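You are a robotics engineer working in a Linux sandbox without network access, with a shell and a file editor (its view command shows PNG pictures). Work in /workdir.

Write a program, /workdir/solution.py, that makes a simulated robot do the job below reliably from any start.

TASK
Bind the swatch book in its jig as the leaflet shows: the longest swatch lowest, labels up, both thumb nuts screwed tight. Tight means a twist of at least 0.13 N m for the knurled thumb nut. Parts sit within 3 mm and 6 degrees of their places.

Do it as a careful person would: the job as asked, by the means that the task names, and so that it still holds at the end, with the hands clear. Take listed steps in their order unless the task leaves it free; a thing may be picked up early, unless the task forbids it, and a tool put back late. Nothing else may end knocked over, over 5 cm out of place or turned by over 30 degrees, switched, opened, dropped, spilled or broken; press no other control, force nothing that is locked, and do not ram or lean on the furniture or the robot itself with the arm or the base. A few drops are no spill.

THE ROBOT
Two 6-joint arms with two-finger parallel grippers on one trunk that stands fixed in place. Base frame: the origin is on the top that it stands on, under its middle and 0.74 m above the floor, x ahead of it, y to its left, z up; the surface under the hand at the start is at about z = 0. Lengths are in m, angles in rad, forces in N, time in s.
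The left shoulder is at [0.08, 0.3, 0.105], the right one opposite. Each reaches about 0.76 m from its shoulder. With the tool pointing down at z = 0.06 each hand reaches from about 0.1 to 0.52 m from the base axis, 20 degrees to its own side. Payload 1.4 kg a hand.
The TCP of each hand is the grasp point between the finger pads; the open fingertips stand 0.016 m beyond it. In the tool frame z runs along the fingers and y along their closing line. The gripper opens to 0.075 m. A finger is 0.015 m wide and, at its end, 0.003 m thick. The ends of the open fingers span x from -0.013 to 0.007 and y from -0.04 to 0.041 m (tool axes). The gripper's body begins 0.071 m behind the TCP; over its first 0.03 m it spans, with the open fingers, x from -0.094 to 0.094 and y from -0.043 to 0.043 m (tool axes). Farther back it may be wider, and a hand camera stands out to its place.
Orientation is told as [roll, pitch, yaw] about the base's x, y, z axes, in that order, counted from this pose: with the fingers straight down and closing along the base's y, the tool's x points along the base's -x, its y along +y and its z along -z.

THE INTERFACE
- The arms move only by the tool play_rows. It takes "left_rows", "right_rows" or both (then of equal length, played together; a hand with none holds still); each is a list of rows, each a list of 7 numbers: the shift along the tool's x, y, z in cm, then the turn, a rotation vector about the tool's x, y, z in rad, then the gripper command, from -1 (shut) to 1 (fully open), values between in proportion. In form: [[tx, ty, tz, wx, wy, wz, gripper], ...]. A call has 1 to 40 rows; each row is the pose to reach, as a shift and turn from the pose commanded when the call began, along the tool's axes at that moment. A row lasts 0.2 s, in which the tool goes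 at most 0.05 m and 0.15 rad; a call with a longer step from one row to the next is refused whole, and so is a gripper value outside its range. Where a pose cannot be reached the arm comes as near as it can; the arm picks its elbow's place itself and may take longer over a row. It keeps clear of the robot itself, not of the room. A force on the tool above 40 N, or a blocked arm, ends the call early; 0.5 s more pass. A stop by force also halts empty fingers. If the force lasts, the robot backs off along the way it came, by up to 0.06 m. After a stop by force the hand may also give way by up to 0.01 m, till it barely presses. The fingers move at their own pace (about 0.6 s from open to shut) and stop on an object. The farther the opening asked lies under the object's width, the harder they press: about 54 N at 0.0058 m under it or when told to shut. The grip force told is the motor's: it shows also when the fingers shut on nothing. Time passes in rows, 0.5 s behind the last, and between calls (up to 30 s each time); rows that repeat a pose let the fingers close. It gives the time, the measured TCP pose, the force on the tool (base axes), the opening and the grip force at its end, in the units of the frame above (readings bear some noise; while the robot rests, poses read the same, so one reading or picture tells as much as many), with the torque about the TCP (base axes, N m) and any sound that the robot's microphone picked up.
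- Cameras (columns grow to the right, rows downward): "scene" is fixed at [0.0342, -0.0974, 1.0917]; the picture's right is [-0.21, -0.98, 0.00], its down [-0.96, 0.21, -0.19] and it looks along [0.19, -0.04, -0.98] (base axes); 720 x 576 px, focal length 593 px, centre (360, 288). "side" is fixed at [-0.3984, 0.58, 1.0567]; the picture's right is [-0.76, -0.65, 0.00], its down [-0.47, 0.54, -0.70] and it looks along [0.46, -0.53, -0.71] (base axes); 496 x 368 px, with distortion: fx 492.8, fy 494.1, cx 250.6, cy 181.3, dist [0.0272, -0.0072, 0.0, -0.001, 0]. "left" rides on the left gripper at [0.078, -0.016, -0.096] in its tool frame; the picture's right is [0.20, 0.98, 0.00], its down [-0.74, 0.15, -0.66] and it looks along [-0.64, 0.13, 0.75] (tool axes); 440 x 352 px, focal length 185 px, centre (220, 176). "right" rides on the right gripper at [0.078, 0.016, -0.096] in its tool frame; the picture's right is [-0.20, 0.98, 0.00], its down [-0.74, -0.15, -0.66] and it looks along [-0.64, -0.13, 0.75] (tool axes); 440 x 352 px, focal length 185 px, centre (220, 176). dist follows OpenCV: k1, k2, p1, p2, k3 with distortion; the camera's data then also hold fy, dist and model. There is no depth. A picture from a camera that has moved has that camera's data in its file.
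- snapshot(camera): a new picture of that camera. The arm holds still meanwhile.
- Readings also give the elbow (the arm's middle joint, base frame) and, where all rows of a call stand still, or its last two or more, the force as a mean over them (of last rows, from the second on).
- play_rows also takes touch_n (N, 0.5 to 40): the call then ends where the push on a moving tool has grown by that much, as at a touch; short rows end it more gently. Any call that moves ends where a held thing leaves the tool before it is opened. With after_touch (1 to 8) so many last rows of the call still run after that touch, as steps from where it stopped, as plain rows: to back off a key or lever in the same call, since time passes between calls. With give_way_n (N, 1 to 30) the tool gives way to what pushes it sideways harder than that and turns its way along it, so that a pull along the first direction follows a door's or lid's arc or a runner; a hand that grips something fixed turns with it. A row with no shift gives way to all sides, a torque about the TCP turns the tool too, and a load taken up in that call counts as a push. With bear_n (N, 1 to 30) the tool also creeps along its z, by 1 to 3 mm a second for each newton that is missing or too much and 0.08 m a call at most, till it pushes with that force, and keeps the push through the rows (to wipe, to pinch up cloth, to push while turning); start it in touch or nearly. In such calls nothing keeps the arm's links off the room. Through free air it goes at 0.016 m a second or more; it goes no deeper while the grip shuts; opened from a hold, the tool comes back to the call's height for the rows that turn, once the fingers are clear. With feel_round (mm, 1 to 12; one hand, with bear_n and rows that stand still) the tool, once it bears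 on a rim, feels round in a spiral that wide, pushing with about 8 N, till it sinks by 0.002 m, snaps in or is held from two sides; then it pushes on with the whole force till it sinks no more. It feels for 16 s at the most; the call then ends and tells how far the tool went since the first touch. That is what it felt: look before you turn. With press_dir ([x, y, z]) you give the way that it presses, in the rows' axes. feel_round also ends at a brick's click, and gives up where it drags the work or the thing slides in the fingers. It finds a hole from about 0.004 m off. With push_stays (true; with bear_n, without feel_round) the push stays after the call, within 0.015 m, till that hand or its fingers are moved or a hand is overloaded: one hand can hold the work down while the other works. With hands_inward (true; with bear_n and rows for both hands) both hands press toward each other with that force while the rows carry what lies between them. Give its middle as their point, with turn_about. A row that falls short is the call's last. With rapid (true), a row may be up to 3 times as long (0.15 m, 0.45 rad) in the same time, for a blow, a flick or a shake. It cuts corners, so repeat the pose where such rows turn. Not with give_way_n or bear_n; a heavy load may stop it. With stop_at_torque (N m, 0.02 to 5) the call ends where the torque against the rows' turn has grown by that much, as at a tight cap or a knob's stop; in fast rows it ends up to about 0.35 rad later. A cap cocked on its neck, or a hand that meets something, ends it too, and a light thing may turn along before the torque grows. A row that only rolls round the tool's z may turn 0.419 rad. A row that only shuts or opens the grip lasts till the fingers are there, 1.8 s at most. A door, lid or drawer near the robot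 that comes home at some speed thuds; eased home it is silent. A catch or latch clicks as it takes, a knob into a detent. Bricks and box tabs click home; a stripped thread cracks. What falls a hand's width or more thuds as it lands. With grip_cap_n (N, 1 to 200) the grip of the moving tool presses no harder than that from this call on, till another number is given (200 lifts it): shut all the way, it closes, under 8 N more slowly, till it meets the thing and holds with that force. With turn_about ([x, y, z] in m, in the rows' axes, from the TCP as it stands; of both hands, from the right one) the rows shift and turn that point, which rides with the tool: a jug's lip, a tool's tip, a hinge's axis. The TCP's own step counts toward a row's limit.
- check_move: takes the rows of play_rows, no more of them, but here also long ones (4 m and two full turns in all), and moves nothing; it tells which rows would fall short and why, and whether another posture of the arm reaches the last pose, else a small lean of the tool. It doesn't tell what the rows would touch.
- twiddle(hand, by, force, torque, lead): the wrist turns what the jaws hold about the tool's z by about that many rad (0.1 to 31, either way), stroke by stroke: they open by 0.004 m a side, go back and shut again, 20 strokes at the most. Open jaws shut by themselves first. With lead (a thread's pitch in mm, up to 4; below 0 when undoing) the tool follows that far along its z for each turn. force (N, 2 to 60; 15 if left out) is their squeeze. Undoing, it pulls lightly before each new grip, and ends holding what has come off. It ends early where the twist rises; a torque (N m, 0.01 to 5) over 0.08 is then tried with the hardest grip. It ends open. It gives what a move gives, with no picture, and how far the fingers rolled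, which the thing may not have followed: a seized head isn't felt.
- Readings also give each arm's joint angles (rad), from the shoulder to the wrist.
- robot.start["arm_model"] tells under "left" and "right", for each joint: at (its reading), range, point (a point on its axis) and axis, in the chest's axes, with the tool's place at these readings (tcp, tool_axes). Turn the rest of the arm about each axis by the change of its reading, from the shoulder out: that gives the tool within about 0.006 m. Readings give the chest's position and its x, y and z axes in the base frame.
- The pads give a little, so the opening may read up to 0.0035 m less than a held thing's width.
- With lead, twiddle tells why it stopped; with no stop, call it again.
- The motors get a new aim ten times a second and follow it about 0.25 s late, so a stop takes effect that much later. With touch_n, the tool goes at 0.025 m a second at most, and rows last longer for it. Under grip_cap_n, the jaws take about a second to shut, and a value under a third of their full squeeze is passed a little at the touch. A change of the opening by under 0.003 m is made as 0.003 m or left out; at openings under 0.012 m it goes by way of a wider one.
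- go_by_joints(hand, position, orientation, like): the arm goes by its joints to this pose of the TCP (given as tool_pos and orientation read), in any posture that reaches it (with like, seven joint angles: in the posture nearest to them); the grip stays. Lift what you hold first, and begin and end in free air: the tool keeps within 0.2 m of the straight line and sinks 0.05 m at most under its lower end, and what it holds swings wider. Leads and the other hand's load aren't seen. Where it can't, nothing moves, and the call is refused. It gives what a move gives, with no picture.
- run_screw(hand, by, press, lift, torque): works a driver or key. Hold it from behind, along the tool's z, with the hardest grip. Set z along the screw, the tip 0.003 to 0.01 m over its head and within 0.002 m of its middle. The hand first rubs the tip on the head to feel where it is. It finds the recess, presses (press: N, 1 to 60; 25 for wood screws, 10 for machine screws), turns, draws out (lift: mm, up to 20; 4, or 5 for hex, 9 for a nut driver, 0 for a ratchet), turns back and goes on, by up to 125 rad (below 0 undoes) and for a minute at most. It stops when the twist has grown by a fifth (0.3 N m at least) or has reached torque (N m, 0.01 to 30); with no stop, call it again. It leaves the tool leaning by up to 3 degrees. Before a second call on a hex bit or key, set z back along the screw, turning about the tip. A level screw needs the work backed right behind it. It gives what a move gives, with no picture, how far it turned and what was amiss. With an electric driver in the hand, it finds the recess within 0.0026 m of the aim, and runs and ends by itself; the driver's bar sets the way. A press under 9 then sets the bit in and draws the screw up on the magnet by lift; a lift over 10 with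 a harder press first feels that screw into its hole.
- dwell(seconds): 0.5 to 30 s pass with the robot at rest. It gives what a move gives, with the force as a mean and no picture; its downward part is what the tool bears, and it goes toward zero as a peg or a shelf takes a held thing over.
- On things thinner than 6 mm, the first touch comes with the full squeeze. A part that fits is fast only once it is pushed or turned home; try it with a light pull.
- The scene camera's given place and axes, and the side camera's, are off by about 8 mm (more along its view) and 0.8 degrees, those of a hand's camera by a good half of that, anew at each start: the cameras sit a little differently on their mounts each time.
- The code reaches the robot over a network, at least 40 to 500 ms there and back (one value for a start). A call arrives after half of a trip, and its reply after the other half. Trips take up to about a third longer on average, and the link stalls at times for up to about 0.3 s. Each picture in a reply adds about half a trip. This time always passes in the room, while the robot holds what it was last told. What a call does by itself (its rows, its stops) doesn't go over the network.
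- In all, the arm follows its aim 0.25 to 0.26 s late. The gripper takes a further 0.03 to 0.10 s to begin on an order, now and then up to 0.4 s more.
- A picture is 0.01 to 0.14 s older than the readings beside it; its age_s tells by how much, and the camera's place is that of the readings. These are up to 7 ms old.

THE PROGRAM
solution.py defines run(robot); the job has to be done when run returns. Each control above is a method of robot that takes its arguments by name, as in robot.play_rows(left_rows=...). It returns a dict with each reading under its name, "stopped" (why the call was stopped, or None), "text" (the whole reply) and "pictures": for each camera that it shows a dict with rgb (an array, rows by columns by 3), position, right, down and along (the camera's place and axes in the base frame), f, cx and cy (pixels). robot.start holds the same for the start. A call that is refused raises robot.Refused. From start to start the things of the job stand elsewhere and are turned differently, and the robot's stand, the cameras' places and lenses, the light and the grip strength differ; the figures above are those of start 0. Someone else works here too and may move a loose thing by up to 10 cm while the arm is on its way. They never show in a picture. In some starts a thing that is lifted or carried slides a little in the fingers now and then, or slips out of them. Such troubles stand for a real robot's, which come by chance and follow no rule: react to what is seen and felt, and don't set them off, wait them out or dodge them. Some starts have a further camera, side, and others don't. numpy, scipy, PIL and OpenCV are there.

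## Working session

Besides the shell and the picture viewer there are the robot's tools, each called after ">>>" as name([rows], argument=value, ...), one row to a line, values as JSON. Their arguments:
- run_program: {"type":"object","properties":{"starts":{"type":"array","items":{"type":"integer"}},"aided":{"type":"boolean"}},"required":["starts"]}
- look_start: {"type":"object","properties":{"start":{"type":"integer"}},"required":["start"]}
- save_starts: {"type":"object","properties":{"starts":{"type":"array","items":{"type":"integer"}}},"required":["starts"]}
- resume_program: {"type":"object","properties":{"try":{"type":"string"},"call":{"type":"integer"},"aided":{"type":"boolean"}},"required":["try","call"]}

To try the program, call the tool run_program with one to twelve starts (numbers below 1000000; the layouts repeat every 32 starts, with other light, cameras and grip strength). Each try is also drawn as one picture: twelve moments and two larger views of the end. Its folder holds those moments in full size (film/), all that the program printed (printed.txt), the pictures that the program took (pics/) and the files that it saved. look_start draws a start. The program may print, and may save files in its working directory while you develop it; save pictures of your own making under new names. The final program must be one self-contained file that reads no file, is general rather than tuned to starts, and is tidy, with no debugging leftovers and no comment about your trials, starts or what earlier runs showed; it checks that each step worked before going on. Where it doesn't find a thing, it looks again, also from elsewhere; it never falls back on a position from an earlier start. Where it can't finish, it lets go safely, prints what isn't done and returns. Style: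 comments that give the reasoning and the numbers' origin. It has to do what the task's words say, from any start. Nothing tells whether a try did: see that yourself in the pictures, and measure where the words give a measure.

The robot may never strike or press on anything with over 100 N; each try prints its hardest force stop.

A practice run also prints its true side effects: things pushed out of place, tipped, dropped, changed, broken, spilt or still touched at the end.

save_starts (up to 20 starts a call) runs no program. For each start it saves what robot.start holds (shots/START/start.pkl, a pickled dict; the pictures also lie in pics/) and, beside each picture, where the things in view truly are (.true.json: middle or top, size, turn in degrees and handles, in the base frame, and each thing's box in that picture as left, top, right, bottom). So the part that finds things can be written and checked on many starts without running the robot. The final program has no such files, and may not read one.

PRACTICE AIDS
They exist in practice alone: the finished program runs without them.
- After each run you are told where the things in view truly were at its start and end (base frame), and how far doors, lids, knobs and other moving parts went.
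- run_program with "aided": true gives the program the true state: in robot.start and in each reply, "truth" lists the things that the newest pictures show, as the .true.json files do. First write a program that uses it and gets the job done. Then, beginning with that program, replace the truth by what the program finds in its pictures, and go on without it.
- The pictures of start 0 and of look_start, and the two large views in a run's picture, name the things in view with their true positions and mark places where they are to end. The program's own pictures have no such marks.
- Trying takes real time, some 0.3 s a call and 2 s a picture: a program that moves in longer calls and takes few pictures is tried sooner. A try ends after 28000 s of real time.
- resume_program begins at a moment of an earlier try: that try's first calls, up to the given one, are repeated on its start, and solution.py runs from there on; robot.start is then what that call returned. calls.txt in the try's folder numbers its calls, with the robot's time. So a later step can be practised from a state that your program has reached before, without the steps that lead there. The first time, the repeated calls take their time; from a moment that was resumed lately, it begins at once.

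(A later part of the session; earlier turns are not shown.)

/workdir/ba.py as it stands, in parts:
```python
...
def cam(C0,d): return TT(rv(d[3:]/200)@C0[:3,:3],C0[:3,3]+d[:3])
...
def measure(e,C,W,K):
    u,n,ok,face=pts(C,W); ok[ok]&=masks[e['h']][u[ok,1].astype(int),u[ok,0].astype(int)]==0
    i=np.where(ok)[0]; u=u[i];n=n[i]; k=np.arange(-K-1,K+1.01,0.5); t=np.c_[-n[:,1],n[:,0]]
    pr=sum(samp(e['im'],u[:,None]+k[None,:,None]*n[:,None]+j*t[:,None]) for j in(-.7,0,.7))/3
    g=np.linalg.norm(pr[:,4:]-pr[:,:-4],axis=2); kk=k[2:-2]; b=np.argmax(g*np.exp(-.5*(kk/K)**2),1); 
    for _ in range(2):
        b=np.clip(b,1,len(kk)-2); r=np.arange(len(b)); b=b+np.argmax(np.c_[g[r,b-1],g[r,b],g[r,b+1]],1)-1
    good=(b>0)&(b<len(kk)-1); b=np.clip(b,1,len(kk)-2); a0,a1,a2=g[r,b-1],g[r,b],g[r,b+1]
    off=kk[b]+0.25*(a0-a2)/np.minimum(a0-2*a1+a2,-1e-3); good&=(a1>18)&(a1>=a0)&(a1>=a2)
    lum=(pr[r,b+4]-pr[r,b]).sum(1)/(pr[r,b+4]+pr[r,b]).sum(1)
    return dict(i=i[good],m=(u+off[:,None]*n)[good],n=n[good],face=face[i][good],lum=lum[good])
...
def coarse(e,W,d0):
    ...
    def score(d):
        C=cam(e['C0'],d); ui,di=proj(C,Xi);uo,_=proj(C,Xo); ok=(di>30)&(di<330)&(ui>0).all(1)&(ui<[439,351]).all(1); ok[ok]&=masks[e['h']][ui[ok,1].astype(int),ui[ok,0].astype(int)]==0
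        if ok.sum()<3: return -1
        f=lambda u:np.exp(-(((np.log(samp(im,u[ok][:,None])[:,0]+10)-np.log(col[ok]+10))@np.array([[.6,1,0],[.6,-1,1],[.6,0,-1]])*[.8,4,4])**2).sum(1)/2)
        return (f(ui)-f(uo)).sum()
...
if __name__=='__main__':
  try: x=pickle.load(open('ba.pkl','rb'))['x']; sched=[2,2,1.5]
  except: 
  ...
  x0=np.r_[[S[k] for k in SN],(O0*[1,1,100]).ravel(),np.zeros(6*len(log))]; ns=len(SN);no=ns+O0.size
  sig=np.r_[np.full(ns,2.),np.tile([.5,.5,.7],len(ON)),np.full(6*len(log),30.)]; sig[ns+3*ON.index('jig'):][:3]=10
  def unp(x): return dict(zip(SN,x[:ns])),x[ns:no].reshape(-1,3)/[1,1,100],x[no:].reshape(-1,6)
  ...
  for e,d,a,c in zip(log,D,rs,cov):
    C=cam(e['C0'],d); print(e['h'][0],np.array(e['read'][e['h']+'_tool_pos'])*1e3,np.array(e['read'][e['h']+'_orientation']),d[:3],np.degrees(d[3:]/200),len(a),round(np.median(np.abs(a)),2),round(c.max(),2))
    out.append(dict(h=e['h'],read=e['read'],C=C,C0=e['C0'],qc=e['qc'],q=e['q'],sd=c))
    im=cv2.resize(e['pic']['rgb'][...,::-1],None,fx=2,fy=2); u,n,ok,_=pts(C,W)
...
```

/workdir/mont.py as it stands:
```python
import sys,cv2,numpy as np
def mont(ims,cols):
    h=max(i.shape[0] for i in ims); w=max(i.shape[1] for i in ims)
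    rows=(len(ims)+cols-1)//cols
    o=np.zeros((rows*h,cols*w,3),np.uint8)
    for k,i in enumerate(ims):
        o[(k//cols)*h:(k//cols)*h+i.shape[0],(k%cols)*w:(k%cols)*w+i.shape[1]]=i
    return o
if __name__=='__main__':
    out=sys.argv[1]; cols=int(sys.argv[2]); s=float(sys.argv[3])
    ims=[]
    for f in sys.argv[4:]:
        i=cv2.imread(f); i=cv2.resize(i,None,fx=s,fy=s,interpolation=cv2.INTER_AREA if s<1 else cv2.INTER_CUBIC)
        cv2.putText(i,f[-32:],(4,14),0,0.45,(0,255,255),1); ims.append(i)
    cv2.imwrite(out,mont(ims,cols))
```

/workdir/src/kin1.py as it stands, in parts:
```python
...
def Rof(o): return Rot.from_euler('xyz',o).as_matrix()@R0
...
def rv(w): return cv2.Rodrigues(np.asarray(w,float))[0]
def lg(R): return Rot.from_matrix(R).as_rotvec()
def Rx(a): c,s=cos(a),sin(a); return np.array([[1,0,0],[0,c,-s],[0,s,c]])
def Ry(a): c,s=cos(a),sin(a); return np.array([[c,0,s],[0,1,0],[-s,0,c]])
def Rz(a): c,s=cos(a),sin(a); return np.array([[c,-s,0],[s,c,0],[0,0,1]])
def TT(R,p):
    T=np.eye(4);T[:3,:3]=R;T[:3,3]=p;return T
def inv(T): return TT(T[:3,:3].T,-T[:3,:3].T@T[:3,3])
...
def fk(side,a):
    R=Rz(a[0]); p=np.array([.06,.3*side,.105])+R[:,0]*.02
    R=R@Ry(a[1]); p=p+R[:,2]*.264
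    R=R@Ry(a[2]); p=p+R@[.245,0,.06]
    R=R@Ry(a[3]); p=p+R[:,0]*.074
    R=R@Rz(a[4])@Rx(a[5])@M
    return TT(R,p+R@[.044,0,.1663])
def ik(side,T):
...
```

View /workdir/v/a.png

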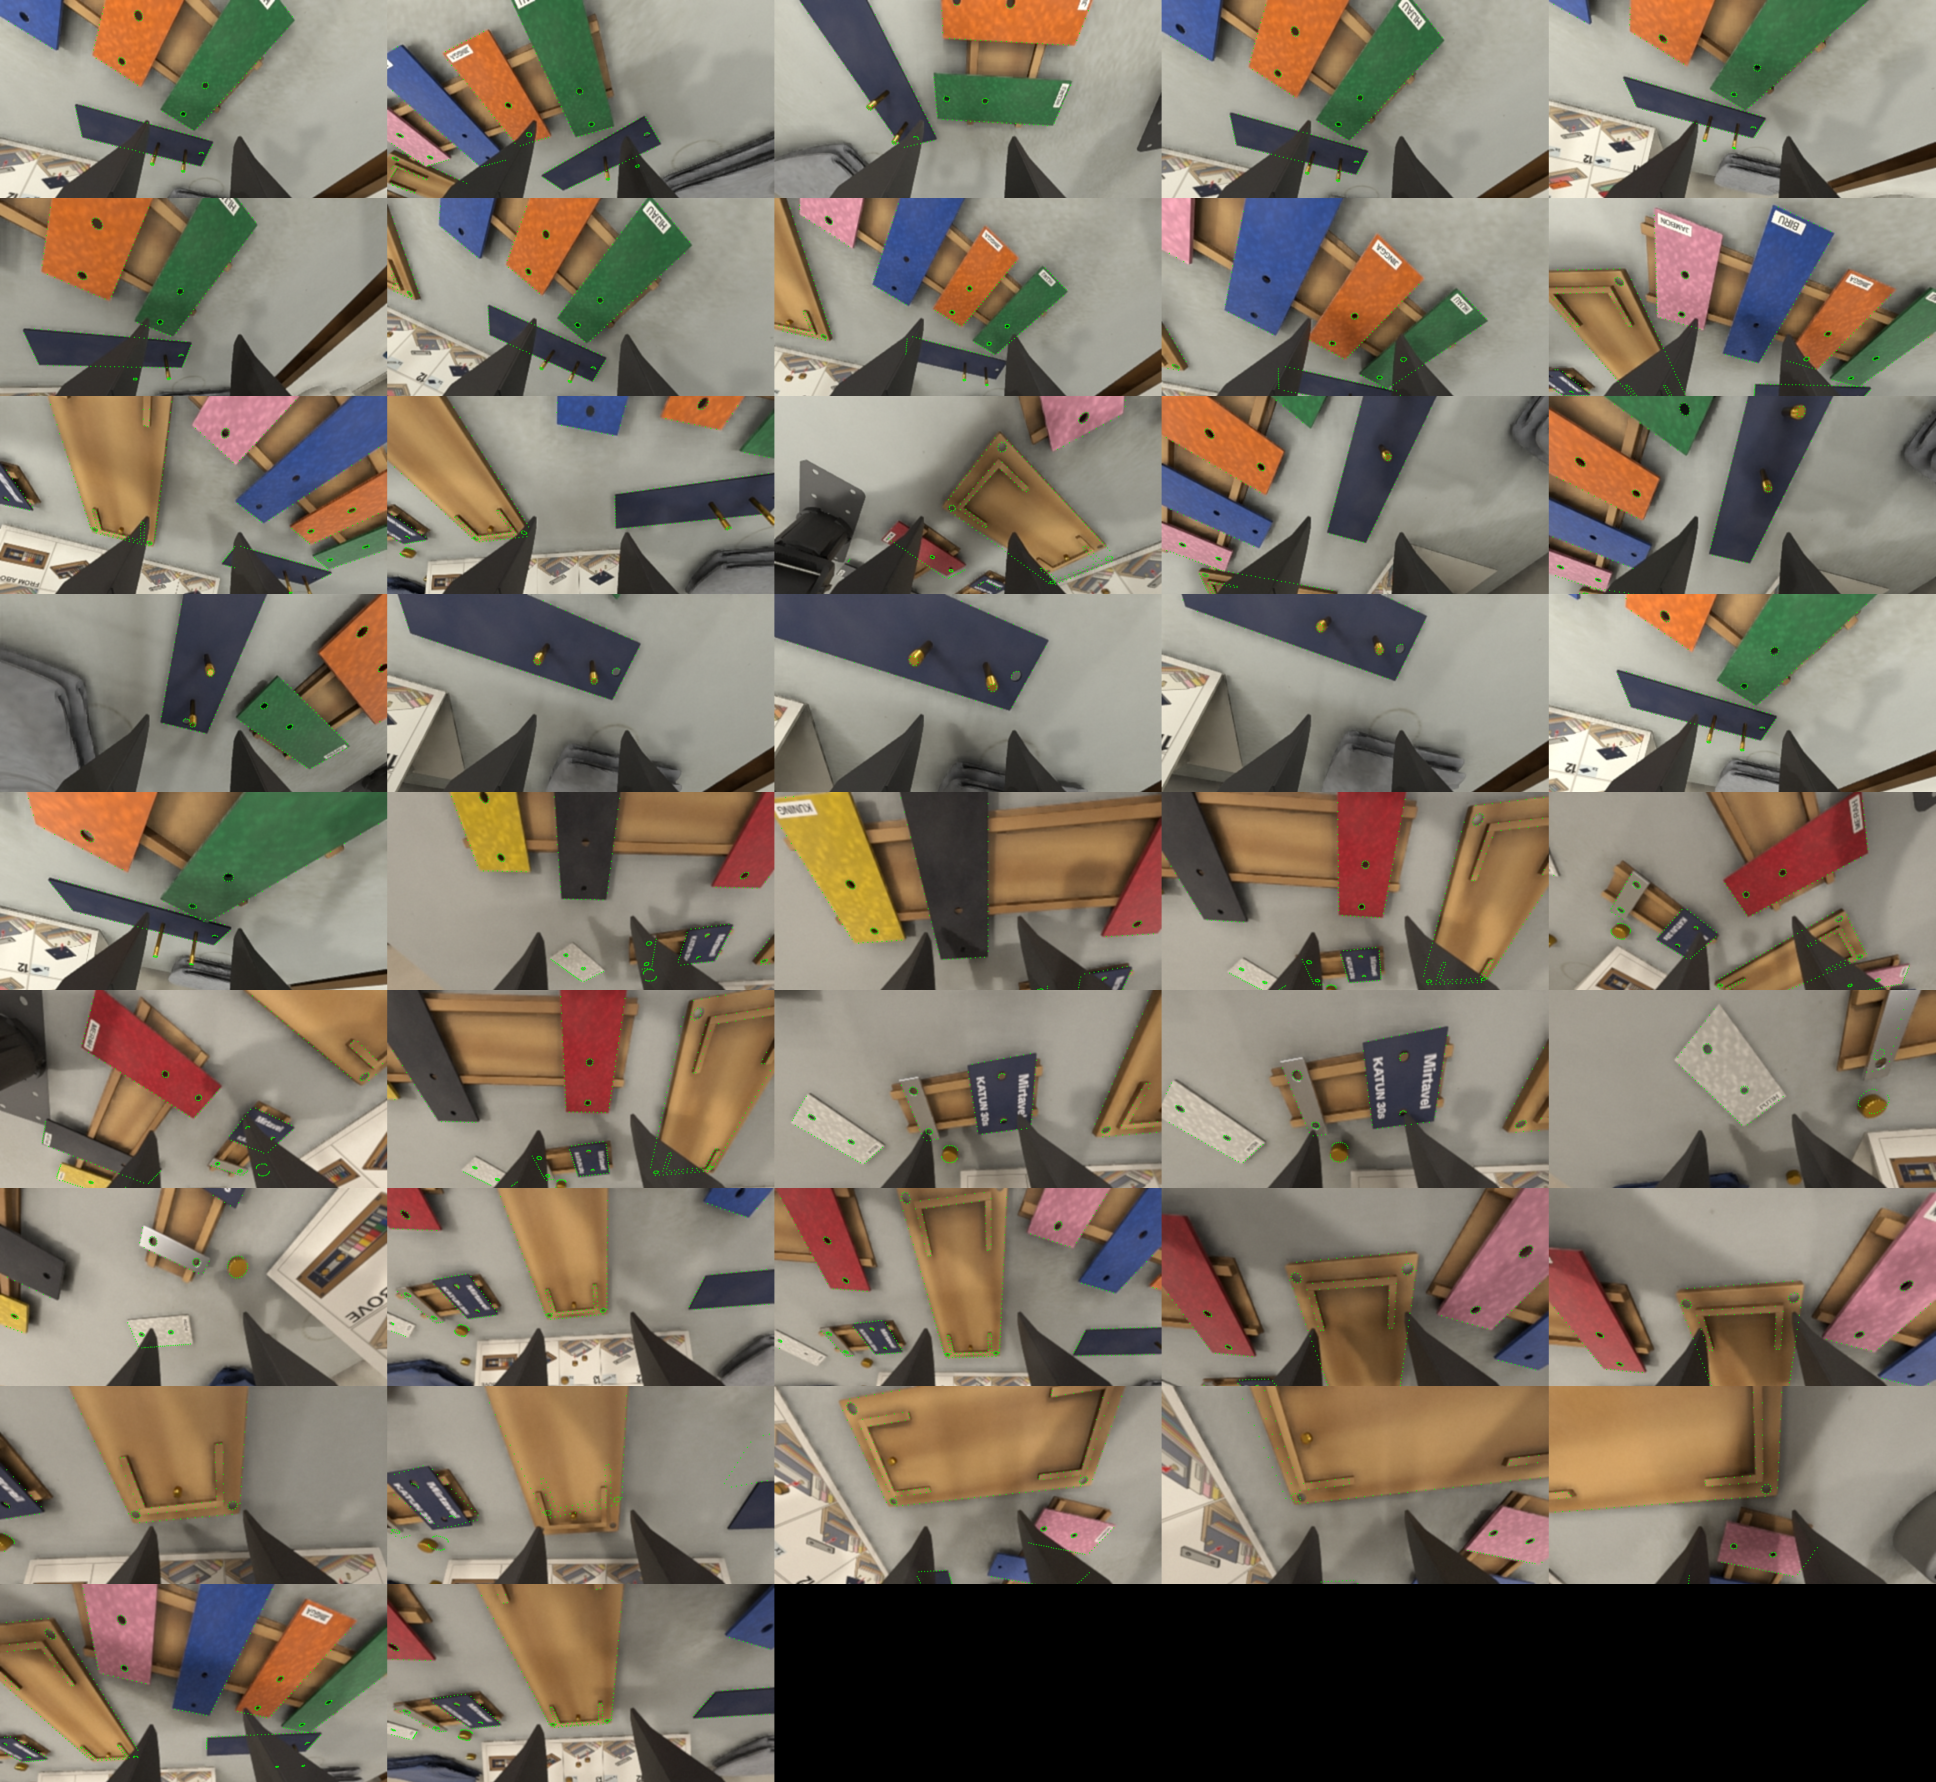

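```bash
cd /workdir; cat > kfit.py <<'E'
exec(open('src/kin1.py').read())
from scipy.optimize import least_squares
np.set_printoptions(precision=2,suppress=True,linewidth=200)
import sys
B=pickle.load(open('ba.pkl','rb')); out=B['out']
def joints(side,a):
    R=Rz(a[0]); p=np.array([.06,.3*side,.105]); A=[R[:,2]];P=[p]; p=p+R[:,0]*.02
    R=R@Ry(a[1]); A+=[R[:,1]];P+=[p]; p=p+R[:,2]*.264
    R=R@Ry(a[2]); A+=[R[:,1]];P+=[p]; p=p+R@[.245,0,.06]
    R=R@Ry(a[3]); A+=[R[:,1]];P+=[p]; p=p+R[:,0]*.074
    R=R@Rz(a[4]); A+=[R[:,2]];P+=[p]; R=R@Rx(a[5]); A+=[R[:,0]];P+=[p]
    return np.array(A),np.array(P),R@M
def grav(side,a):
    A,P,R=joints(side,a); ms=[(1,1.4,(P[1]+P[2])/2),(2,1.0,(P[2]+P[3])/2),(3,.45,(P[3]+P[4])/2),(4,.4,P[4]+R[:,2]*.02),(5,.7,P[4]+R@[.01,0,.08])]
    return np.array([sum(A[j]@np.cross(c-P[j],[0,0,-9.81*m]) for k,m,c in ms if k>=j) for j in range(6)])
D=np.zeros((len(out),6))
for h,side in(('left',1),('right',-1)):
    idx=[i for i,o in enumerate(out) if o['h']==h]; E=[out[i] for i in idx]
    Ts=[TT(Rof(e['read'][h+'_orientation']),e['read'][h+'_tool_pos']) for e in E]; As=[ik(side,T) for T in Ts]; G=[grav(side,a) for a in As]
    sgn=np.array([-side,1,1,1,side,-side]); Er=[(e['qc']-e['q'])*sgn for e in E]
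    X0=inv(Ts[0])@TT(E[0]['C0'][:3,:3],E[0]['C0'][:3,3]/1e3)
    def pred(x,k):
        return fk(side,As[k]+x[:6]*1e-3+x[12:18]*G[k]*1e-3+x[18:24]*1e-3*np.tanh(Er[k]/.005))@TT(rv(x[9:12]*1e-3),x[6:9]*1e-3)@X0
    def res(x):
        r=[]
        for k,e in enumerate(E):
            C=pred(x,k); r.append(np.r_[C[:3,3]*1e3-e['C'][:3,3],lg(C[:3,:3]@e['C'][:3,:3].T)*200])
        return np.array(r)
    for name,sg in(('offs',[1e-3]*12),('grav',[30]*6+[1e-3]*6),('back',[30]*6+[10]*6)):
        sig=np.r_[[80]*6,[6]*3,[8]*3,sg]
        f=least_squares(lambda x:np.r_[res(x).ravel()/.4,x/sig],np.zeros(24),loss='cauchy'); r=res(f.x)
        print(h,name,'off',f.x[:6],'mount',f.x[6:12],'comp',f.x[12:18],'back',f.x[18:],'\n   mad',np.median(np.abs(r),0)*1.48)
        if name=='grav':
            if len(sys.argv)>1: print(r)
            for k,i in enumerate(idx):
                C=pred(f.x,k); D[i]=np.r_[C[:3,3]*1e3-E[k]['C0'][:3,3],lg(C[:3,:3]@E[k]['C0'][:3,:3].T)*200]
B['x'][-D.size:]=D.ravel(); pickle.dump(B,open('ba.pkl','wb'))
E
python3 kfit.py; python3 - <<'E'
s=open('ba.py').read()
s=s.replace("    lum=(pr","""    lin=pr**2.2; ii=np.clip(b[:,None]+2+np.arange(-5,6),0,len(k)-1); w=lin[r[:,None],ii]; A=w[:,:2].mean(1);Bc=w[:,-2:].mean(1); dv=(Bc-A)/(A+Bc+20**2.2)**2
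    sc=(w*dv[:,None]).sum(2); gg=sc[:,2:]-sc[:,:-2]; gg=np.maximum(gg-0.35*gg.max(1)[:,None],0); off=(gg*k[ii][:,1:-1]).sum(1)/(gg.sum(1)+1e-12); good&=gg.sum(1)>1e-9
    lum=(pr""").replace("k=np.arange(-K-1,K+1.01,0.5)","k=np.arange(-K-2.5,K+2.51,0.5)").replace("np.argmax(g*np.exp(-.5*(kk/K)**2),1)","np.argmax(g*np.exp(-.5*(kk/K)**2)*(abs(kk)<=K),1)").replace("sched=[2,2,1.5]","sched=[3,2,2,1.5,1.5]")
s=s.replace("C=cam(e['C0'],d); print(e['h'][0],np.array(e['read'][e['h']+'_tool_pos'])*1e3,np.array(e['read'][e['h']+'_orientation']),d[:3],np.degrees(d[3:]/200),len(a),round(np.median(np.abs(a)),2),round(c.max(),2))","C=cam(e['C0'],d)").replace("np.full(ns,2.)","np.full(ns,5.)")
open('ba.py','w').write(s)
E
python3 ba.py; python3 kfit.py 1
```

```text
left offs off [  1.86  -1.27   5.79 -27.4  -11.74 -78.62] mount [ 2.61  5.3  -6.96 -3.05 -8.19 -0.63] comp [ 0.  0.  0.  0. -0.  0.] back [-0. -0.  0. -0. -0. -0.] 
   mad [1.11 1.08 1.35 0.44 0.51 0.57]
left grav off [  1.37 -11.8   52.91 -17.45  -8.67 -79.31] mount [ 3.    5.07 -4.22 -0.84 -5.07 -0.63] comp [ -0.     1.36 -11.26  25.75  11.12   0.04] back [-0.  0. -0. -0. -0. -0.] 
   mad [1.52 1.25 0.57 0.35 0.68 0.52]
left back off [ -1.13  -9.77  54.55 -21.14  -8.92 -79.78] mount [ 2.79  5.37 -5.26 -2.64 -5.61 -0.63] comp [  0.     1.12 -10.8   20.1   -3.35  -1.21] back [-3.55 -0.74 -1.23 -1.72 -2.28 -0.85] 
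   mad [1.   0.46 0.37 0.35 0.46 0.2 ]
right offs off [  5.25   7.28   8.19   3.64 -24.36 -89.6 ] mount [-3.21  0.45 -4.63 -1.1  -1.36 -0.43] comp [-0.  0.  0. -0. -0.  0.] back [-0. -0.  0. -0. -0.  0.] 
   mad [1.17 1.69 0.62 2.03 0.61 0.81]
right grav off [  6.2    1.89  -3.6    8.22 -23.7  -88.63] mount [-3.94  0.52 -3.53 -0.18 -2.71 -0.44] comp [  0.     0.34   2.21  -7.79 -14.23   1.4 ] back [-0. -0.  0. -0. -0. -0.] 
   mad [1.27 1.71 0.54 2.14 0.59 0.81]
right back off [  4.87   3.07 -26.73  22.17 -23.01 -90.29] mount [-4.82  1.25 -1.62  1.97 -6.42 -0.49] comp [ -0.     0.3    4.98  -3.93 -13.56  -0.69] back [-3.85 -1.81  0.47 -2.74 -4.92 -1.33] 
   mad [0.9  0.89 0.25 0.28 0.62 0.27]
3 8600 0.23560651243493874
2 8720 0.14578744525866372
2 8809 0.1305533956631883
1.5 8719 0.1205543954246012
1.5 8711 0.11817963825119815
{'s': 45.04, 'r': 3.57, 'e': 35.54, 'eb': 59.25, 'ph': 49.16, 'pr': 4.04, 'tb': 3.55, 'jl': 241.14, 'jw': 103.42, 'jt': 9.93, 'sx': 111.11, 'sy': 45.18, 'sr': 4.2, 'fi': 102.03, 'fw': 31.13, 'fo': 107.68, 'fwo': 36.68, 'fl': 60.2, 'fh': 15.79, 'he': 34.17, 'hr': 2.23, 'sr2': 3.66, 'nr': 9.81, 'nh': 12.52, 'bias': -0.15, 'pin': 94.0, 'pinh': 16.0, 'pinr': 2.0, 'tip': 49.34, 'tipr': 2.17, 'jl2': 241.63}
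{'board': [0.72, -1.12, -0.0], 'black': [-0.27, -0.06, 0.0], 'blue': [-0.47, 0.73, -0.0], 'green': [-0.16, 0.35, -0.0], 'red': [-0.44, 0.09, 0.0], 'orange': [-0.3, 0.57, -0.0], 'yellow': [-0.36, -0.41, 0.0], 'pink': [-0.77, 0.94, -0.0], 'white': [0.55, 0.19, 0.0], 'header': [1.16, -0.46, -0.0], 'strip': [-0.34, -0.23, -0.0], 'nut': [0.68, -0.5, -0.0], 'jig': [-0.78, -2.82, -0.0]}
left offs off [  4.02  -0.14   2.4  -21.47 -15.46 -77.02] mount [  2.41   4.91  -6.37  -4.91 -13.79  -0.61] comp [0. 0. 0. 0. 0. 0.] back [-0.  0.  0. -0. -0. -0.] 
   mad [0.58 1.51 1.4  0.25 1.13 0.5 ]
left grav off [  1.38 -12.77  50.08 -14.13  -6.7  -79.73] mount [ 2.45  4.22 -3.7   2.26 -7.48 -0.62] comp [ -0.     1.35 -10.67  26.01  25.5    5.1 ] back [-0. -0. -0. -0. -0. -0.] 
   mad [0.5  1.32 0.51 0.3  0.89 0.35]
[[-0.34 -0.11 -0.33  0.2   0.14  0.18]
 [ 5.71  2.38  0.43 -0.12  0.7  -0.29]
 [ 3.43  2.51 -1.32 -0.4   2.09 -0.03]
 [ 0.01 -0.05 -0.1   0.15 -0.12 -0.15]
 [-0.24 -0.04  0.08  0.    0.09  0.13]
 [-0.31 -0.4   1.04  0.23  0.28 -0.14]
 [ 0.32 -0.26 -1.35 -0.01 -0.4   0.07]
 [ 0.    0.89  0.35 -0.16  0.02  0.16]
 [-0.16  0.17 -0.8   0.09 -0.6   0.13]
 [ 2.03  1.97  0.52 -0.46  0.4   0.95]
 [ 0.11  0.15 -0.06 -0.22 -0.06  0.23]
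 [ 2.58  1.53  0.24 -1.26  1.33 -0.25]
 [ 3.47  1.98 -0.24 -0.29  2.31  0.57]
 [ 2.36  2.81  1.68 -0.94 -0.1  -0.76]
 [ 3.79  0.12 -8.67 -4.61  2.3  -2.07]
 [-0.1  -1.46  0.12  1.06 -2.6   1.02]
 [ 0.93 -1.85  0.05  0.07  2.14 -0.39]
 [ 1.56 -1.62 -0.63  0.15  1.24  0.02]
 [ 0.54 -1.59  0.16  0.31  1.8  -0.4 ]
 [ 0.25 -0.33 -0.09 -0.02 -0.13 -0.07]
 [ 0.11 -0.03 -0.71  0.1   0.61  0.31]]
left back off [  0.53  -9.21  33.15 -15.73  -4.73 -79.11] mount [ 3.34  3.89 -4.28  3.98 -5.95 -0.62] comp [-0.    1.   -7.38 18.85 24.56  0.63] back [-2.78  0.02 -2.09 -2.65 -0.27 -0.94] 
   mad [0.61 1.2  0.47 0.37 0.62 0.23]
right offs off [  2.56   7.28  15.4    6.8  -20.57 -91.93] mount [ -6.37   1.53  -5.95   3.75 -10.33  -0.51] comp [ 0.  0. -0. -0.  0.  0.] back [-0. -0. -0. -0. -0. -0.] 
   mad [0.61 0.82 0.53 0.88 1.09 0.63]
right grav off [  1.99   9.56 -10.63   9.47 -20.39 -92.52] mount [ -6.33   1.79  -5.43   3.17 -10.    -0.53] comp [ 0.   -0.27  4.85 -6.35 41.78  1.62] back [-0. -0. -0. -0. -0. -0.] 
   mad [0.41 0.64 0.32 0.48 1.02 0.61]
[[-0.15  0.74  0.36 -0.11  1.41  0.74]
 [-0.18 -0.2   0.16 -0.33 -0.15 -1.14]
 [-0.19  0.84  0.16 -1.13  1.24 -0.02]
 [ 0.1   3.08 -0.15 -0.02  2.14  1.71]
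 [ 3.73 -0.33 -1.38 -3.84  3.03 -0.41]
 [ 0.47  0.74 -0.78 -1.15  1.2   0.71]
 [ 0.47 -1.42 -1.17 -0.32  0.24 -0.08]
 [ 0.28 -2.14 -1.3   0.09  0.15 -0.43]
 [-1.55 -0.48 -1.61  0.97 -0.72  1.19]
 [ 0.07  4.77 -3.33 -8.58  0.04 -0.04]
 [ 1.69 -0.7   0.13 -0.46 -0.56 -0.25]
 [-0.25  0.22 -0.22  0.01  0.68  0.15]
 [-0.08  0.43  0.03  0.56  0.11  0.35]
 [-0.31  0.38  0.03  0.43 -0.19  0.37]
 [-0.   -0.4  -0.19 -0.06  1.13  0.5 ]
 [-0.21 -0.06  0.15  0.27  0.69  0.35]
 [-1.86  2.68 -0.   -1.27  1.71 -0.06]
 [-5.88  0.39 -0.11  0.29 -0.92 -1.03]
 [-2.5  -0.37 -9.21  6.3   0.79 -0.53]
 [ 2.05 -0.26  0.37  0.13 -0.36 -0.81]
 [-0.13 -0.05  0.56  0.1  -0.34 -0.11]]
right back off [  4.07  -1.06   4.52  23.97 -19.27 -90.69] mount [-5.63  1.15 -1.46  5.4  -8.29 -0.49] comp [ 0.    0.7  -1.22  3.81  5.02 -0.19] back [-3.66 -2.09 -0.19 -2.63 -3.14 -1.38] 
   mad [0.24 0.37 0.42 0.54 0.4  0.27]
```

```bash
cd /workdir; sed -i "s/sched=\[3,2,2,1.5,1.5\]/sched=[7,6,5,4,3,2,2,1.5]/" ba.py; sed -i "s/if name=='grav':/if name=='back':/; s/print(r)/[print(np.round(r[k],1),np.round(Er[k]*1e3).astype(int),E[k]['med']) for k in range(len(r))]/" kfit.py; sed -i "s/q=e\['q'\],sd=c/q=e['q'],sd=c,med=round(np.median(np.abs(a)),2)/" ba.py; python3 - <<'E'
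import pickle
B=pickle.load(open('ba.pkl','rb'))
for o in B['out']: o['med']=0
pickle.dump(B,open('ba.pkl','wb'))
E
python3 kfit.py >/dev/null; python3 ba.py | tail -3;  python3 kfit.py 1
```

```text
1.5 9354 0.11820341271138671
{'s': 45.05, 'r': 3.58, 'e': 35.54, 'eb': 59.3, 'ph': 49.19, 'pr': 4.03, 'tb': 3.59, 'jl': 241.08, 'jw': 103.26, 'jt': 10.03, 'sx': 111.08, 'sy': 45.18, 'sr': 4.19, 'fi': 102.05, 'fw': 31.1, 'fo': 107.63, 'fwo': 36.65, 'fl': 60.19, 'fh': 15.84, 'he': 34.86, 'hr': 2.85, 'sr2': 3.66, 'nr': 9.89, 'nh': 12.43, 'bias': -0.17, 'pin': 94.0, 'pinh': 16.0, 'pinr': 2.0, 'tip': 49.49, 'tipr': 2.18, 'jl2': 241.51}
{'board': [0.73, -1.24, -0.0], 'black': [-0.19, 0.04, 0.0], 'blue': [-0.46, 0.7, -0.0], 'green': [-0.1, 0.41, -0.0], 'red': [-0.37, 0.11, 0.0], 'orange': [-0.27, 0.58, -0.0], 'yellow': [-0.28, -0.34, 0.0], 'pink': [-0.77, 0.82, -0.0], 'white': [0.7, 0.25, 0.0], 'header': [0.52, -0.51, -0.0], 'strip': [-0.28, -0.25, -0.0], 'nut': [0.77, -0.47, 0.0], 'jig': [-0.8, -2.89, 0.0]}
left offs off [  5.63   2.66   1.56 -26.52 -13.82 -74.68] mount [ 3.77  4.79 -6.88 -4.07 -9.8  -0.62] comp [0. 0. 0. 0. 0. 0.] back [-0.  0. -0. -0. -0. -0.] 
   mad [0.65 0.78 0.97 0.53 0.98 0.39]
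left grav off [  4.04  -4.55  58.14 -16.13 -10.   -76.35] mount [ 3.81  4.59 -3.95 -0.92 -7.62 -0.63] comp [  0.     0.71 -13.11  28.66  19.99   0.59] back [-0.  0. -0. -0. -0. -0.] 
   mad [0.5  0.79 0.42 0.51 0.56 0.43]
left back off [  1.83  -0.82  60.55 -16.86  -7.39 -76.73] mount [  3.58   4.58  -4.96  -0.31 -10.11  -0.63] comp [  0.     0.4  -13.15  21.65  -2.77   1.2 ] back [-3.37 -0.9  -1.38 -2.56 -3.79 -0.81] 
   mad [0.63 0.5  0.28 0.98 0.25 0.21]
[-0.1 -0.1 -0.3 -0.2 -0.8 -0.1] [-2  7 14 16 17 -9] 0.11
[ 6.8  3.4 -0.  -0.8  0.   0. ] [ -7 -26  17  13  15  16] 0.1
[-0.4 -7.4  0.2  0.7 -0.   0.2] [  5 -17  12  14  16 -12] 0.09
[-0.1  0.1 -0.3 -0.2 -0.4  0.2] [ -7  17 -22   9  13   9] 0.08
[-0.   0.   0.1  0.3  0.2  0.2] [ -6  -8  17 -22  17 -11] 0.07
[-0.5 -0.1  0.6  0.8  0.1 -0.1] [ -9  16 -24  20  23 -15] 0.12
[-0.   0.1 -1.1  0.3 -0.1  0.1] [  0 -20  14 -17 -19  12] 0.08
[ 0.3  0.3 -0.  -0.3  0.4 -0. ] [ -3 -12 -17  17  16 -10] 0.1
[-0.9 -0.1  0.   0.   0.  -0.4] [  0   9  12 -18  14  -7] 0.08
[ 1.4  2.   0.4 -0.9  0.4  0.3] [ -1  17 -17  16   9 -12] 0.12
[ 0.1 -0.  -0.  -0.7 -0.6  0.1] [ -6  18 -15  12  19 -13] 0.1
[ 2.4  2.8 -0.  -0.4  0.1 -0. ] [ -3  20 -17 -23 -15  11] 0.09
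[ 8.3  4.2  0.1 -2.2  0.  -0.2] [  4  21 -19  15  -6  14] 0.13
[10.6  2.3  0.9 -0.3  0.5 -0.1] [ -4 -22  10 -10  -9  11] 0.11
[ 5.3  6.3  7.5  2.3 -2.4  1.6] [  3 -31  13 -16  -9  12] 0.36
[  1.5   9.8   1.4 -15.1  -0.    0.1] [  4 -27  15 -19 -12 -11] 0.45
[ 0.5 -0.3 -0.2  1.1  0.6 -0.1] [ -6  22 -19  15 -11  10] 0.06
[ 0.2 -0.3 -0.1  1.2  0.7  0. ] [ -3  15 -14 -21 -10   9] 0.06
[-0.1 -0.5  0.1  1.3  0.2 -0.4] [ -2  12 -12  13 -11   8] 0.06
[ 0.2 -0.1 -0.2  0.1 -0.1 -0.1] [ -5 -19  13 -15  16 -12] 0.09
[ 0.1  0.3 -1.   0.5  0.6  0.5] [ -9 -18  13 -22  21 -15] 0.1
right offs off [  6.76   8.04   3.16  20.34 -15.88 -86.89] mount [ -6.19  -0.47  -2.99   6.05 -15.41  -0.39] comp [ 0.  0. -0. -0.  0.  0.] back [-0. -0.  0. -0. -0. -0.] 
   mad [1.1  0.93 0.53 0.66 1.38 0.67]
right grav off [  6.06   5.68   6.82  17.96 -15.24 -87.75] mount [ -5.93  -0.41  -3.29   7.1  -12.9   -0.38] comp [ 0.    0.33 -0.5  -2.18 58.41  1.65] back [-0. -0.  0. -0. -0. -0.] 
   mad [1.21 1.05 0.64 0.36 0.77 0.56]
right back off [  4.87  -1.1  -15.68  23.22 -20.64 -90.29] mount [-5.39  0.96 -0.94  4.59 -6.42 -0.47] comp [-0.    0.55  2.8  -2.05 -6.61  0.32] back [-3.53 -2.07 -0.02 -3.27 -4.05 -1.23] 
   mad [0.26 0.86 0.61 0.37 0.33 0.19]
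[ 0.1  0.1  0.1 -1.   0.3  0.4] [  2  -7  14  22  -5 -19] 0.13
[ 0.1 -0.6  0.2 -0.5 -0.2 -0.1] [ -7 -19  13 -22  -6  19] 0.1
[-0.2  0.7 -0.1 -0.2  0.1  0. ] [  2 -18 -18  21  -8  16] 0.1
[-6.1  3.5 -0.1  0.1  0.3 -0.2] [  9 -20  10  21 -10 -15] 0.15
[ 1.4 -5.9  0.3 -0.   0.9 -0.2] [ -9 -15  14  22  -8  14] 0.15
[ 0.1  0.6 -0.6 -0.  -0.7 -0.1] [  7   9 -17   9  -8 -14] 0.12
[-0.2 -0.1 -0.1 -0.   0.   0.2] [ -5  10 -18 -13  -6 -16] 0.11
[-0.  -0.6 -0.2  0.4  0.1 -0.1] [ -8  19 -19 -24  -7 -17] 0.11
[-1.3 -1.5 -1.2  0.4 -1.8  0.4] [  9  24 -20  21  -3 -16] 0.12
[ 1.5 -6.3 -0.9 -0.4  1.  -0.1] [  5 -16  21  16  -3  16] 0.16
[ 0.8  0.1  0.4  0.5 -0.5 -0.1] [ -3 -18 -25  28 -20 -16] 0.14
[-0.3 -0.3 -0.5  0.2 -0.1 -0.1] [  4 -29  15  19  23  16] 0.12
[ 0.1  0.   0.1  0.1  0.3 -0. ] [  8 -26  16 -25  18  17] 0.13
[-0.1  0.1  0.   0.  -0.1 -0. ] [  9 -25  16 -24  18  17] 0.15
[ 0.2  0.   0.2 -0.2  0.2  0. ] [  2  20 -14  16  15 -16] 0.14
[-0.  -0.2 -0.6  0.   0.1  0.3] [  3 -20  16  17  14  17] 0.12
[-5.   3.1  1.2 -2.1 -0.   0. ] [  0 -24  13  16  11 -15] 0.33
[-2.3  1.3  4.1 -2.8 -2.1  1.7] [ -5  11 -18 -14  15 -13] 0.46
[  3.7  -1.1 -10.    6.4   2.1   2.3] [ -1 -23  19 -27   5  17] 0.36
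[-0.2 -0.2  1.7  1.6 -0.2  0.1] [ -8  24 -22  20 -24  18] 0.11
[-0.1  0.1  1.5 -0.1  0.1 -0.1] [ -3 -19  18 -26 -19 -18] 0.13
```

```bash
cd /workdir; python3 - <<'E'
s=open('kfit.py').read()
a=s.index("    def pred"); b=s.index("B['x']")
s=s[:a]+'''    good=np.array([e['med']<0.2 for e in E])
    def pred(x,k):
        return TT(rv(x[27:30]*1e-3),x[24:27]*1e-3)@fk(side,As[k]+x[:6]*1e-3+x[12:18]*G[k]*1e-3+x[18:24]*1e-3*np.tanh(Er[k]/.005))@TT(rv(x[9:12]*1e-3),x[6:9]*1e-3)@X0
    def res(x):
        r=[]
        for k,e in enumerate(E):
            C=pred(x,k); r.append(np.r_[C[:3,3]*1e3-e['C'][:3,3],lg(C[:3,:3]@e['C'][:3,:3].T)*200])
        return np.array(r)
    z=[1e-3]*6
    for name,sg in(('offs',z+z+z),('base',z+z+[10]*6),('grav',[30]*6+z+[10]*6),('nobase',[30]*6+[10]*6+z),('back',[30]*6+[10]*6+[10]*6)):
        sig=np.r_[[80]*6,[10]*3,[20]*3,sg]
        f=least_squares(lambda x:np.r_[res(x)[good].ravel()/.4,x/sig],np.zeros(30)); r=res(f.x)
        print(h,name,'off',f.x[:6],'mount',f.x[6:12],'\\n   comp',f.x[12:18],'back',f.x[18:24],'base',f.x[24:],'\\n   rms',np.sqrt((r[good]**2).mean(0)))
        if name=='back':
            if len(sys.argv)>1: [print(np.round(r[k],1),np.round(Er[k]*1e3).astype(int),E[k]['med']) for k in range(len(r))]
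            for k,i in enumerate(idx):
                C=pred(f.x,k); D[i]=np.r_[C[:3,3]*1e3-E[k]['C0'][:3,3],lg(C[:3,:3]@E[k]['C0'][:3,:3].T)*200]
'''+s[b:]
open('kfit.py','w').write(s)
E
python3 kfit.py
```

```text
left offs off [  4.37 -12.75  19.98 -25.52  -8.47 -71.66] mount [ -0.41   1.33  -6.58   0.61 -10.41  -4.72] 
   comp [-0.  0. -0.  0.  0.  0.] back [-0.  0. -0. -0. -0. -0.] base [-0.  0.  0. -0. -0.  0.] 
   rms [2.34 1.81 1.72 0.89 0.84 0.44]
left base off [  2.06   9.    -0.14 -27.79 -10.26 -72.36] mount [-1.71 -0.24 -4.49 -1.07 -4.62 -4.48] 
   comp [-0.  0.  0.  0.  0. -0.] back [-0. -0.  0. -0. -0. -0.] base [-5.61  4.4   1.37 -0.47 -6.55  1.98] 
   rms [0.43 0.47 0.37 0.62 0.63 0.41]
left grav off [  1.9    6.15 -16.65 -25.19  -9.22 -72.63] mount [-1.49 -0.29 -1.61 -0.72 -4.08 -4.49] 
   comp [-0.    0.33  2.87 11.81 21.54 -1.76] back [-0. -0.  0. -0. -0. -0.] base [-5.36  4.22  3.55 -1.51 -7.49  1.88] 
   rms [0.38 0.4  0.33 0.42 0.46 0.41]
left nobase off [  2.9  -28.32  62.76 -18.7   -8.13 -70.65] mount [ -1.31   0.68  -4.7    0.5  -11.39  -4.53] 
   comp [ 0.    1.53 -8.83 19.38 16.52 15.27] back [-6.34 -0.03 -1.69 -2.08 -2.9  -1.52] base [-0.  0. -0. -0. -0.  0.] 
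   rms [1.96 1.87 0.77 0.63 0.91 0.39]
left back off [  1.42   4.96 -11.05 -19.52  -9.62 -71.89] mount [-1.96 -0.32 -2.95 -0.92 -6.01 -4.44] 
   comp [-0.    0.39  1.18  9.57 17.19 -0.89] back [-3.08 -0.67 -0.46 -1.3  -2.22 -1.04] base [-5.18  3.96  1.06 -1.2  -7.54  1.81] 
   rms [0.27 0.21 0.3  0.35 0.37 0.19]
right offs off [  8.14  10.07  -7.01  23.02 -19.49 -82.03] mount [-4.2  -0.48 -1.51  3.98 -8.3  -5.04] 
   comp [ 0. -0.  0.  0. -0. -0.] back [-0. -0.  0. -0. -0. -0.] base [ 0.  0.  0. -0.  0.  0.] 
   rms [1.59 2.04 0.84 0.75 0.79 0.63]
right base off [  3.53   6.37  14.53   7.69 -18.67 -84.77] mount [ 0.11 -3.14 -6.08  3.47 -4.85 -4.74] 
   comp [-0.  0. -0.  0.  0.  0.] back [-0. -0. -0. -0. -0. -0.] base [ 6.26  3.88 -2.3  -0.37 -6.28  2.17] 
   rms [0.59 0.7  0.55 0.59 0.74 0.63]
right grav off [  3.18   3.8   35.17  10.37 -19.39 -84.97] mount [ 0.7  -3.07 -5.17  2.87 -2.89 -4.77] 
   comp [-0.    0.38 -4.68  8.84 47.78  6.79] back [-0. -0.  0. -0. -0. -0.] base [ 6.73  4.06 -2.31 -0.02 -7.73  2.31] 
   rms [0.57 0.69 0.52 0.59 0.56 0.62]
right nobase off [  8.99   7.71 -48.36  40.17 -22.39 -81.64] mount [-3.61 -0.42  2.92  3.79 -6.17 -5.04] 
   comp [ -0.     0.04   5.12  -0.81 -56.07  -4.47] back [-3.5  -1.03  0.09 -4.02 -5.95 -0.68] base [ 0.  0.  0. -0.  0.  0.] 
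   rms [1.43 1.78 0.63 0.61 0.61 0.23]
right back off [  4.48   0.72  10.5   20.19 -21.25 -84.3 ] mount [ 0.65 -2.99 -0.91  2.72 -3.33 -4.75] 
   comp [-0.    0.59 -1.61  9.33 11.83  2.42] back [-3.53 -1.38 -0.43 -2.35 -2.97 -1.38] base [ 6.06  3.94 -0.    0.07 -5.38  2.13] 
   rms [0.33 0.46 0.32 0.4  0.44 0.18]
```

```bash
cd /workdir; cat > /tmp/t.py <<'E'
import cv2,numpy as np,sys
sys.path.insert(0,'/workdir')
from mont import mont
ims=[]
for f in ['runs/008_start0/pics/083_left.png','runs/008_start0/pics/168_right.png','runs/008_start0/pics/092_left.png','runs/008_start0/pics/176_right.png']:
    im=cv2.imread(f); im=(255*(im/255.)**0.55).astype(np.uint8); s=2.6;x0,y0=50,125
    o=cv2.resize(im[y0:330,x0:400],None,fx=s,fy=s,interpolation=cv2.INTER_CUBIC)
    for x in range(60,400,20): cv2.line(o,(int((x+.5-x0)*s),0),(int((x+.5-x0)*s),8),(0,0,255)); cv2.putText(o,str(x),(int((x-x0)*s)-10,20),0,.35,(0,0,255))
    for y in range(140,330,20): cv2.line(o,(0,int((y+.5-y0)*s)),(8,int((y+.5-y0)*s)),(0,0,255)); cv2.putText(o,str(y),(10,int((y-y0)*s)+4),0,.35,(0,0,255))
    ims.append(o)
cv2.imwrite('v/a.png',mont(ims,2))
E
python3 /tmp/t.py; ls runs/008_start0/pics/*s[ic]*.png; python3 - <<'E'
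import pickle
for e in pickle.load(open('runs/008_start0/log.pkl','rb')):
    if e['tag'] in('shut','half'): print(e['tag'],e['cam'],e['read'][e['h']+'_opening'],e['read'][e['h']+'_grasp_force'])
E
```

```text
runs/008_start0/pics/000_scene.png
runs/008_start0/pics/000_side.png
runs/008_start0/pics/005_scene.png
runs/008_start0/pics/006_side.png
runs/008_start0/pics/088_side.png
runs/008_start0/pics/172_side.png
runs/008_start0/pics/173_scene.png
shut left 0.0 41.6
shut side 0.0 41.6
half left 0.038 0.2
shut right 0.0 40.5
shut side 0.0 40.5
shut scene 0.0 40.5
half right 0.038 0.1
```

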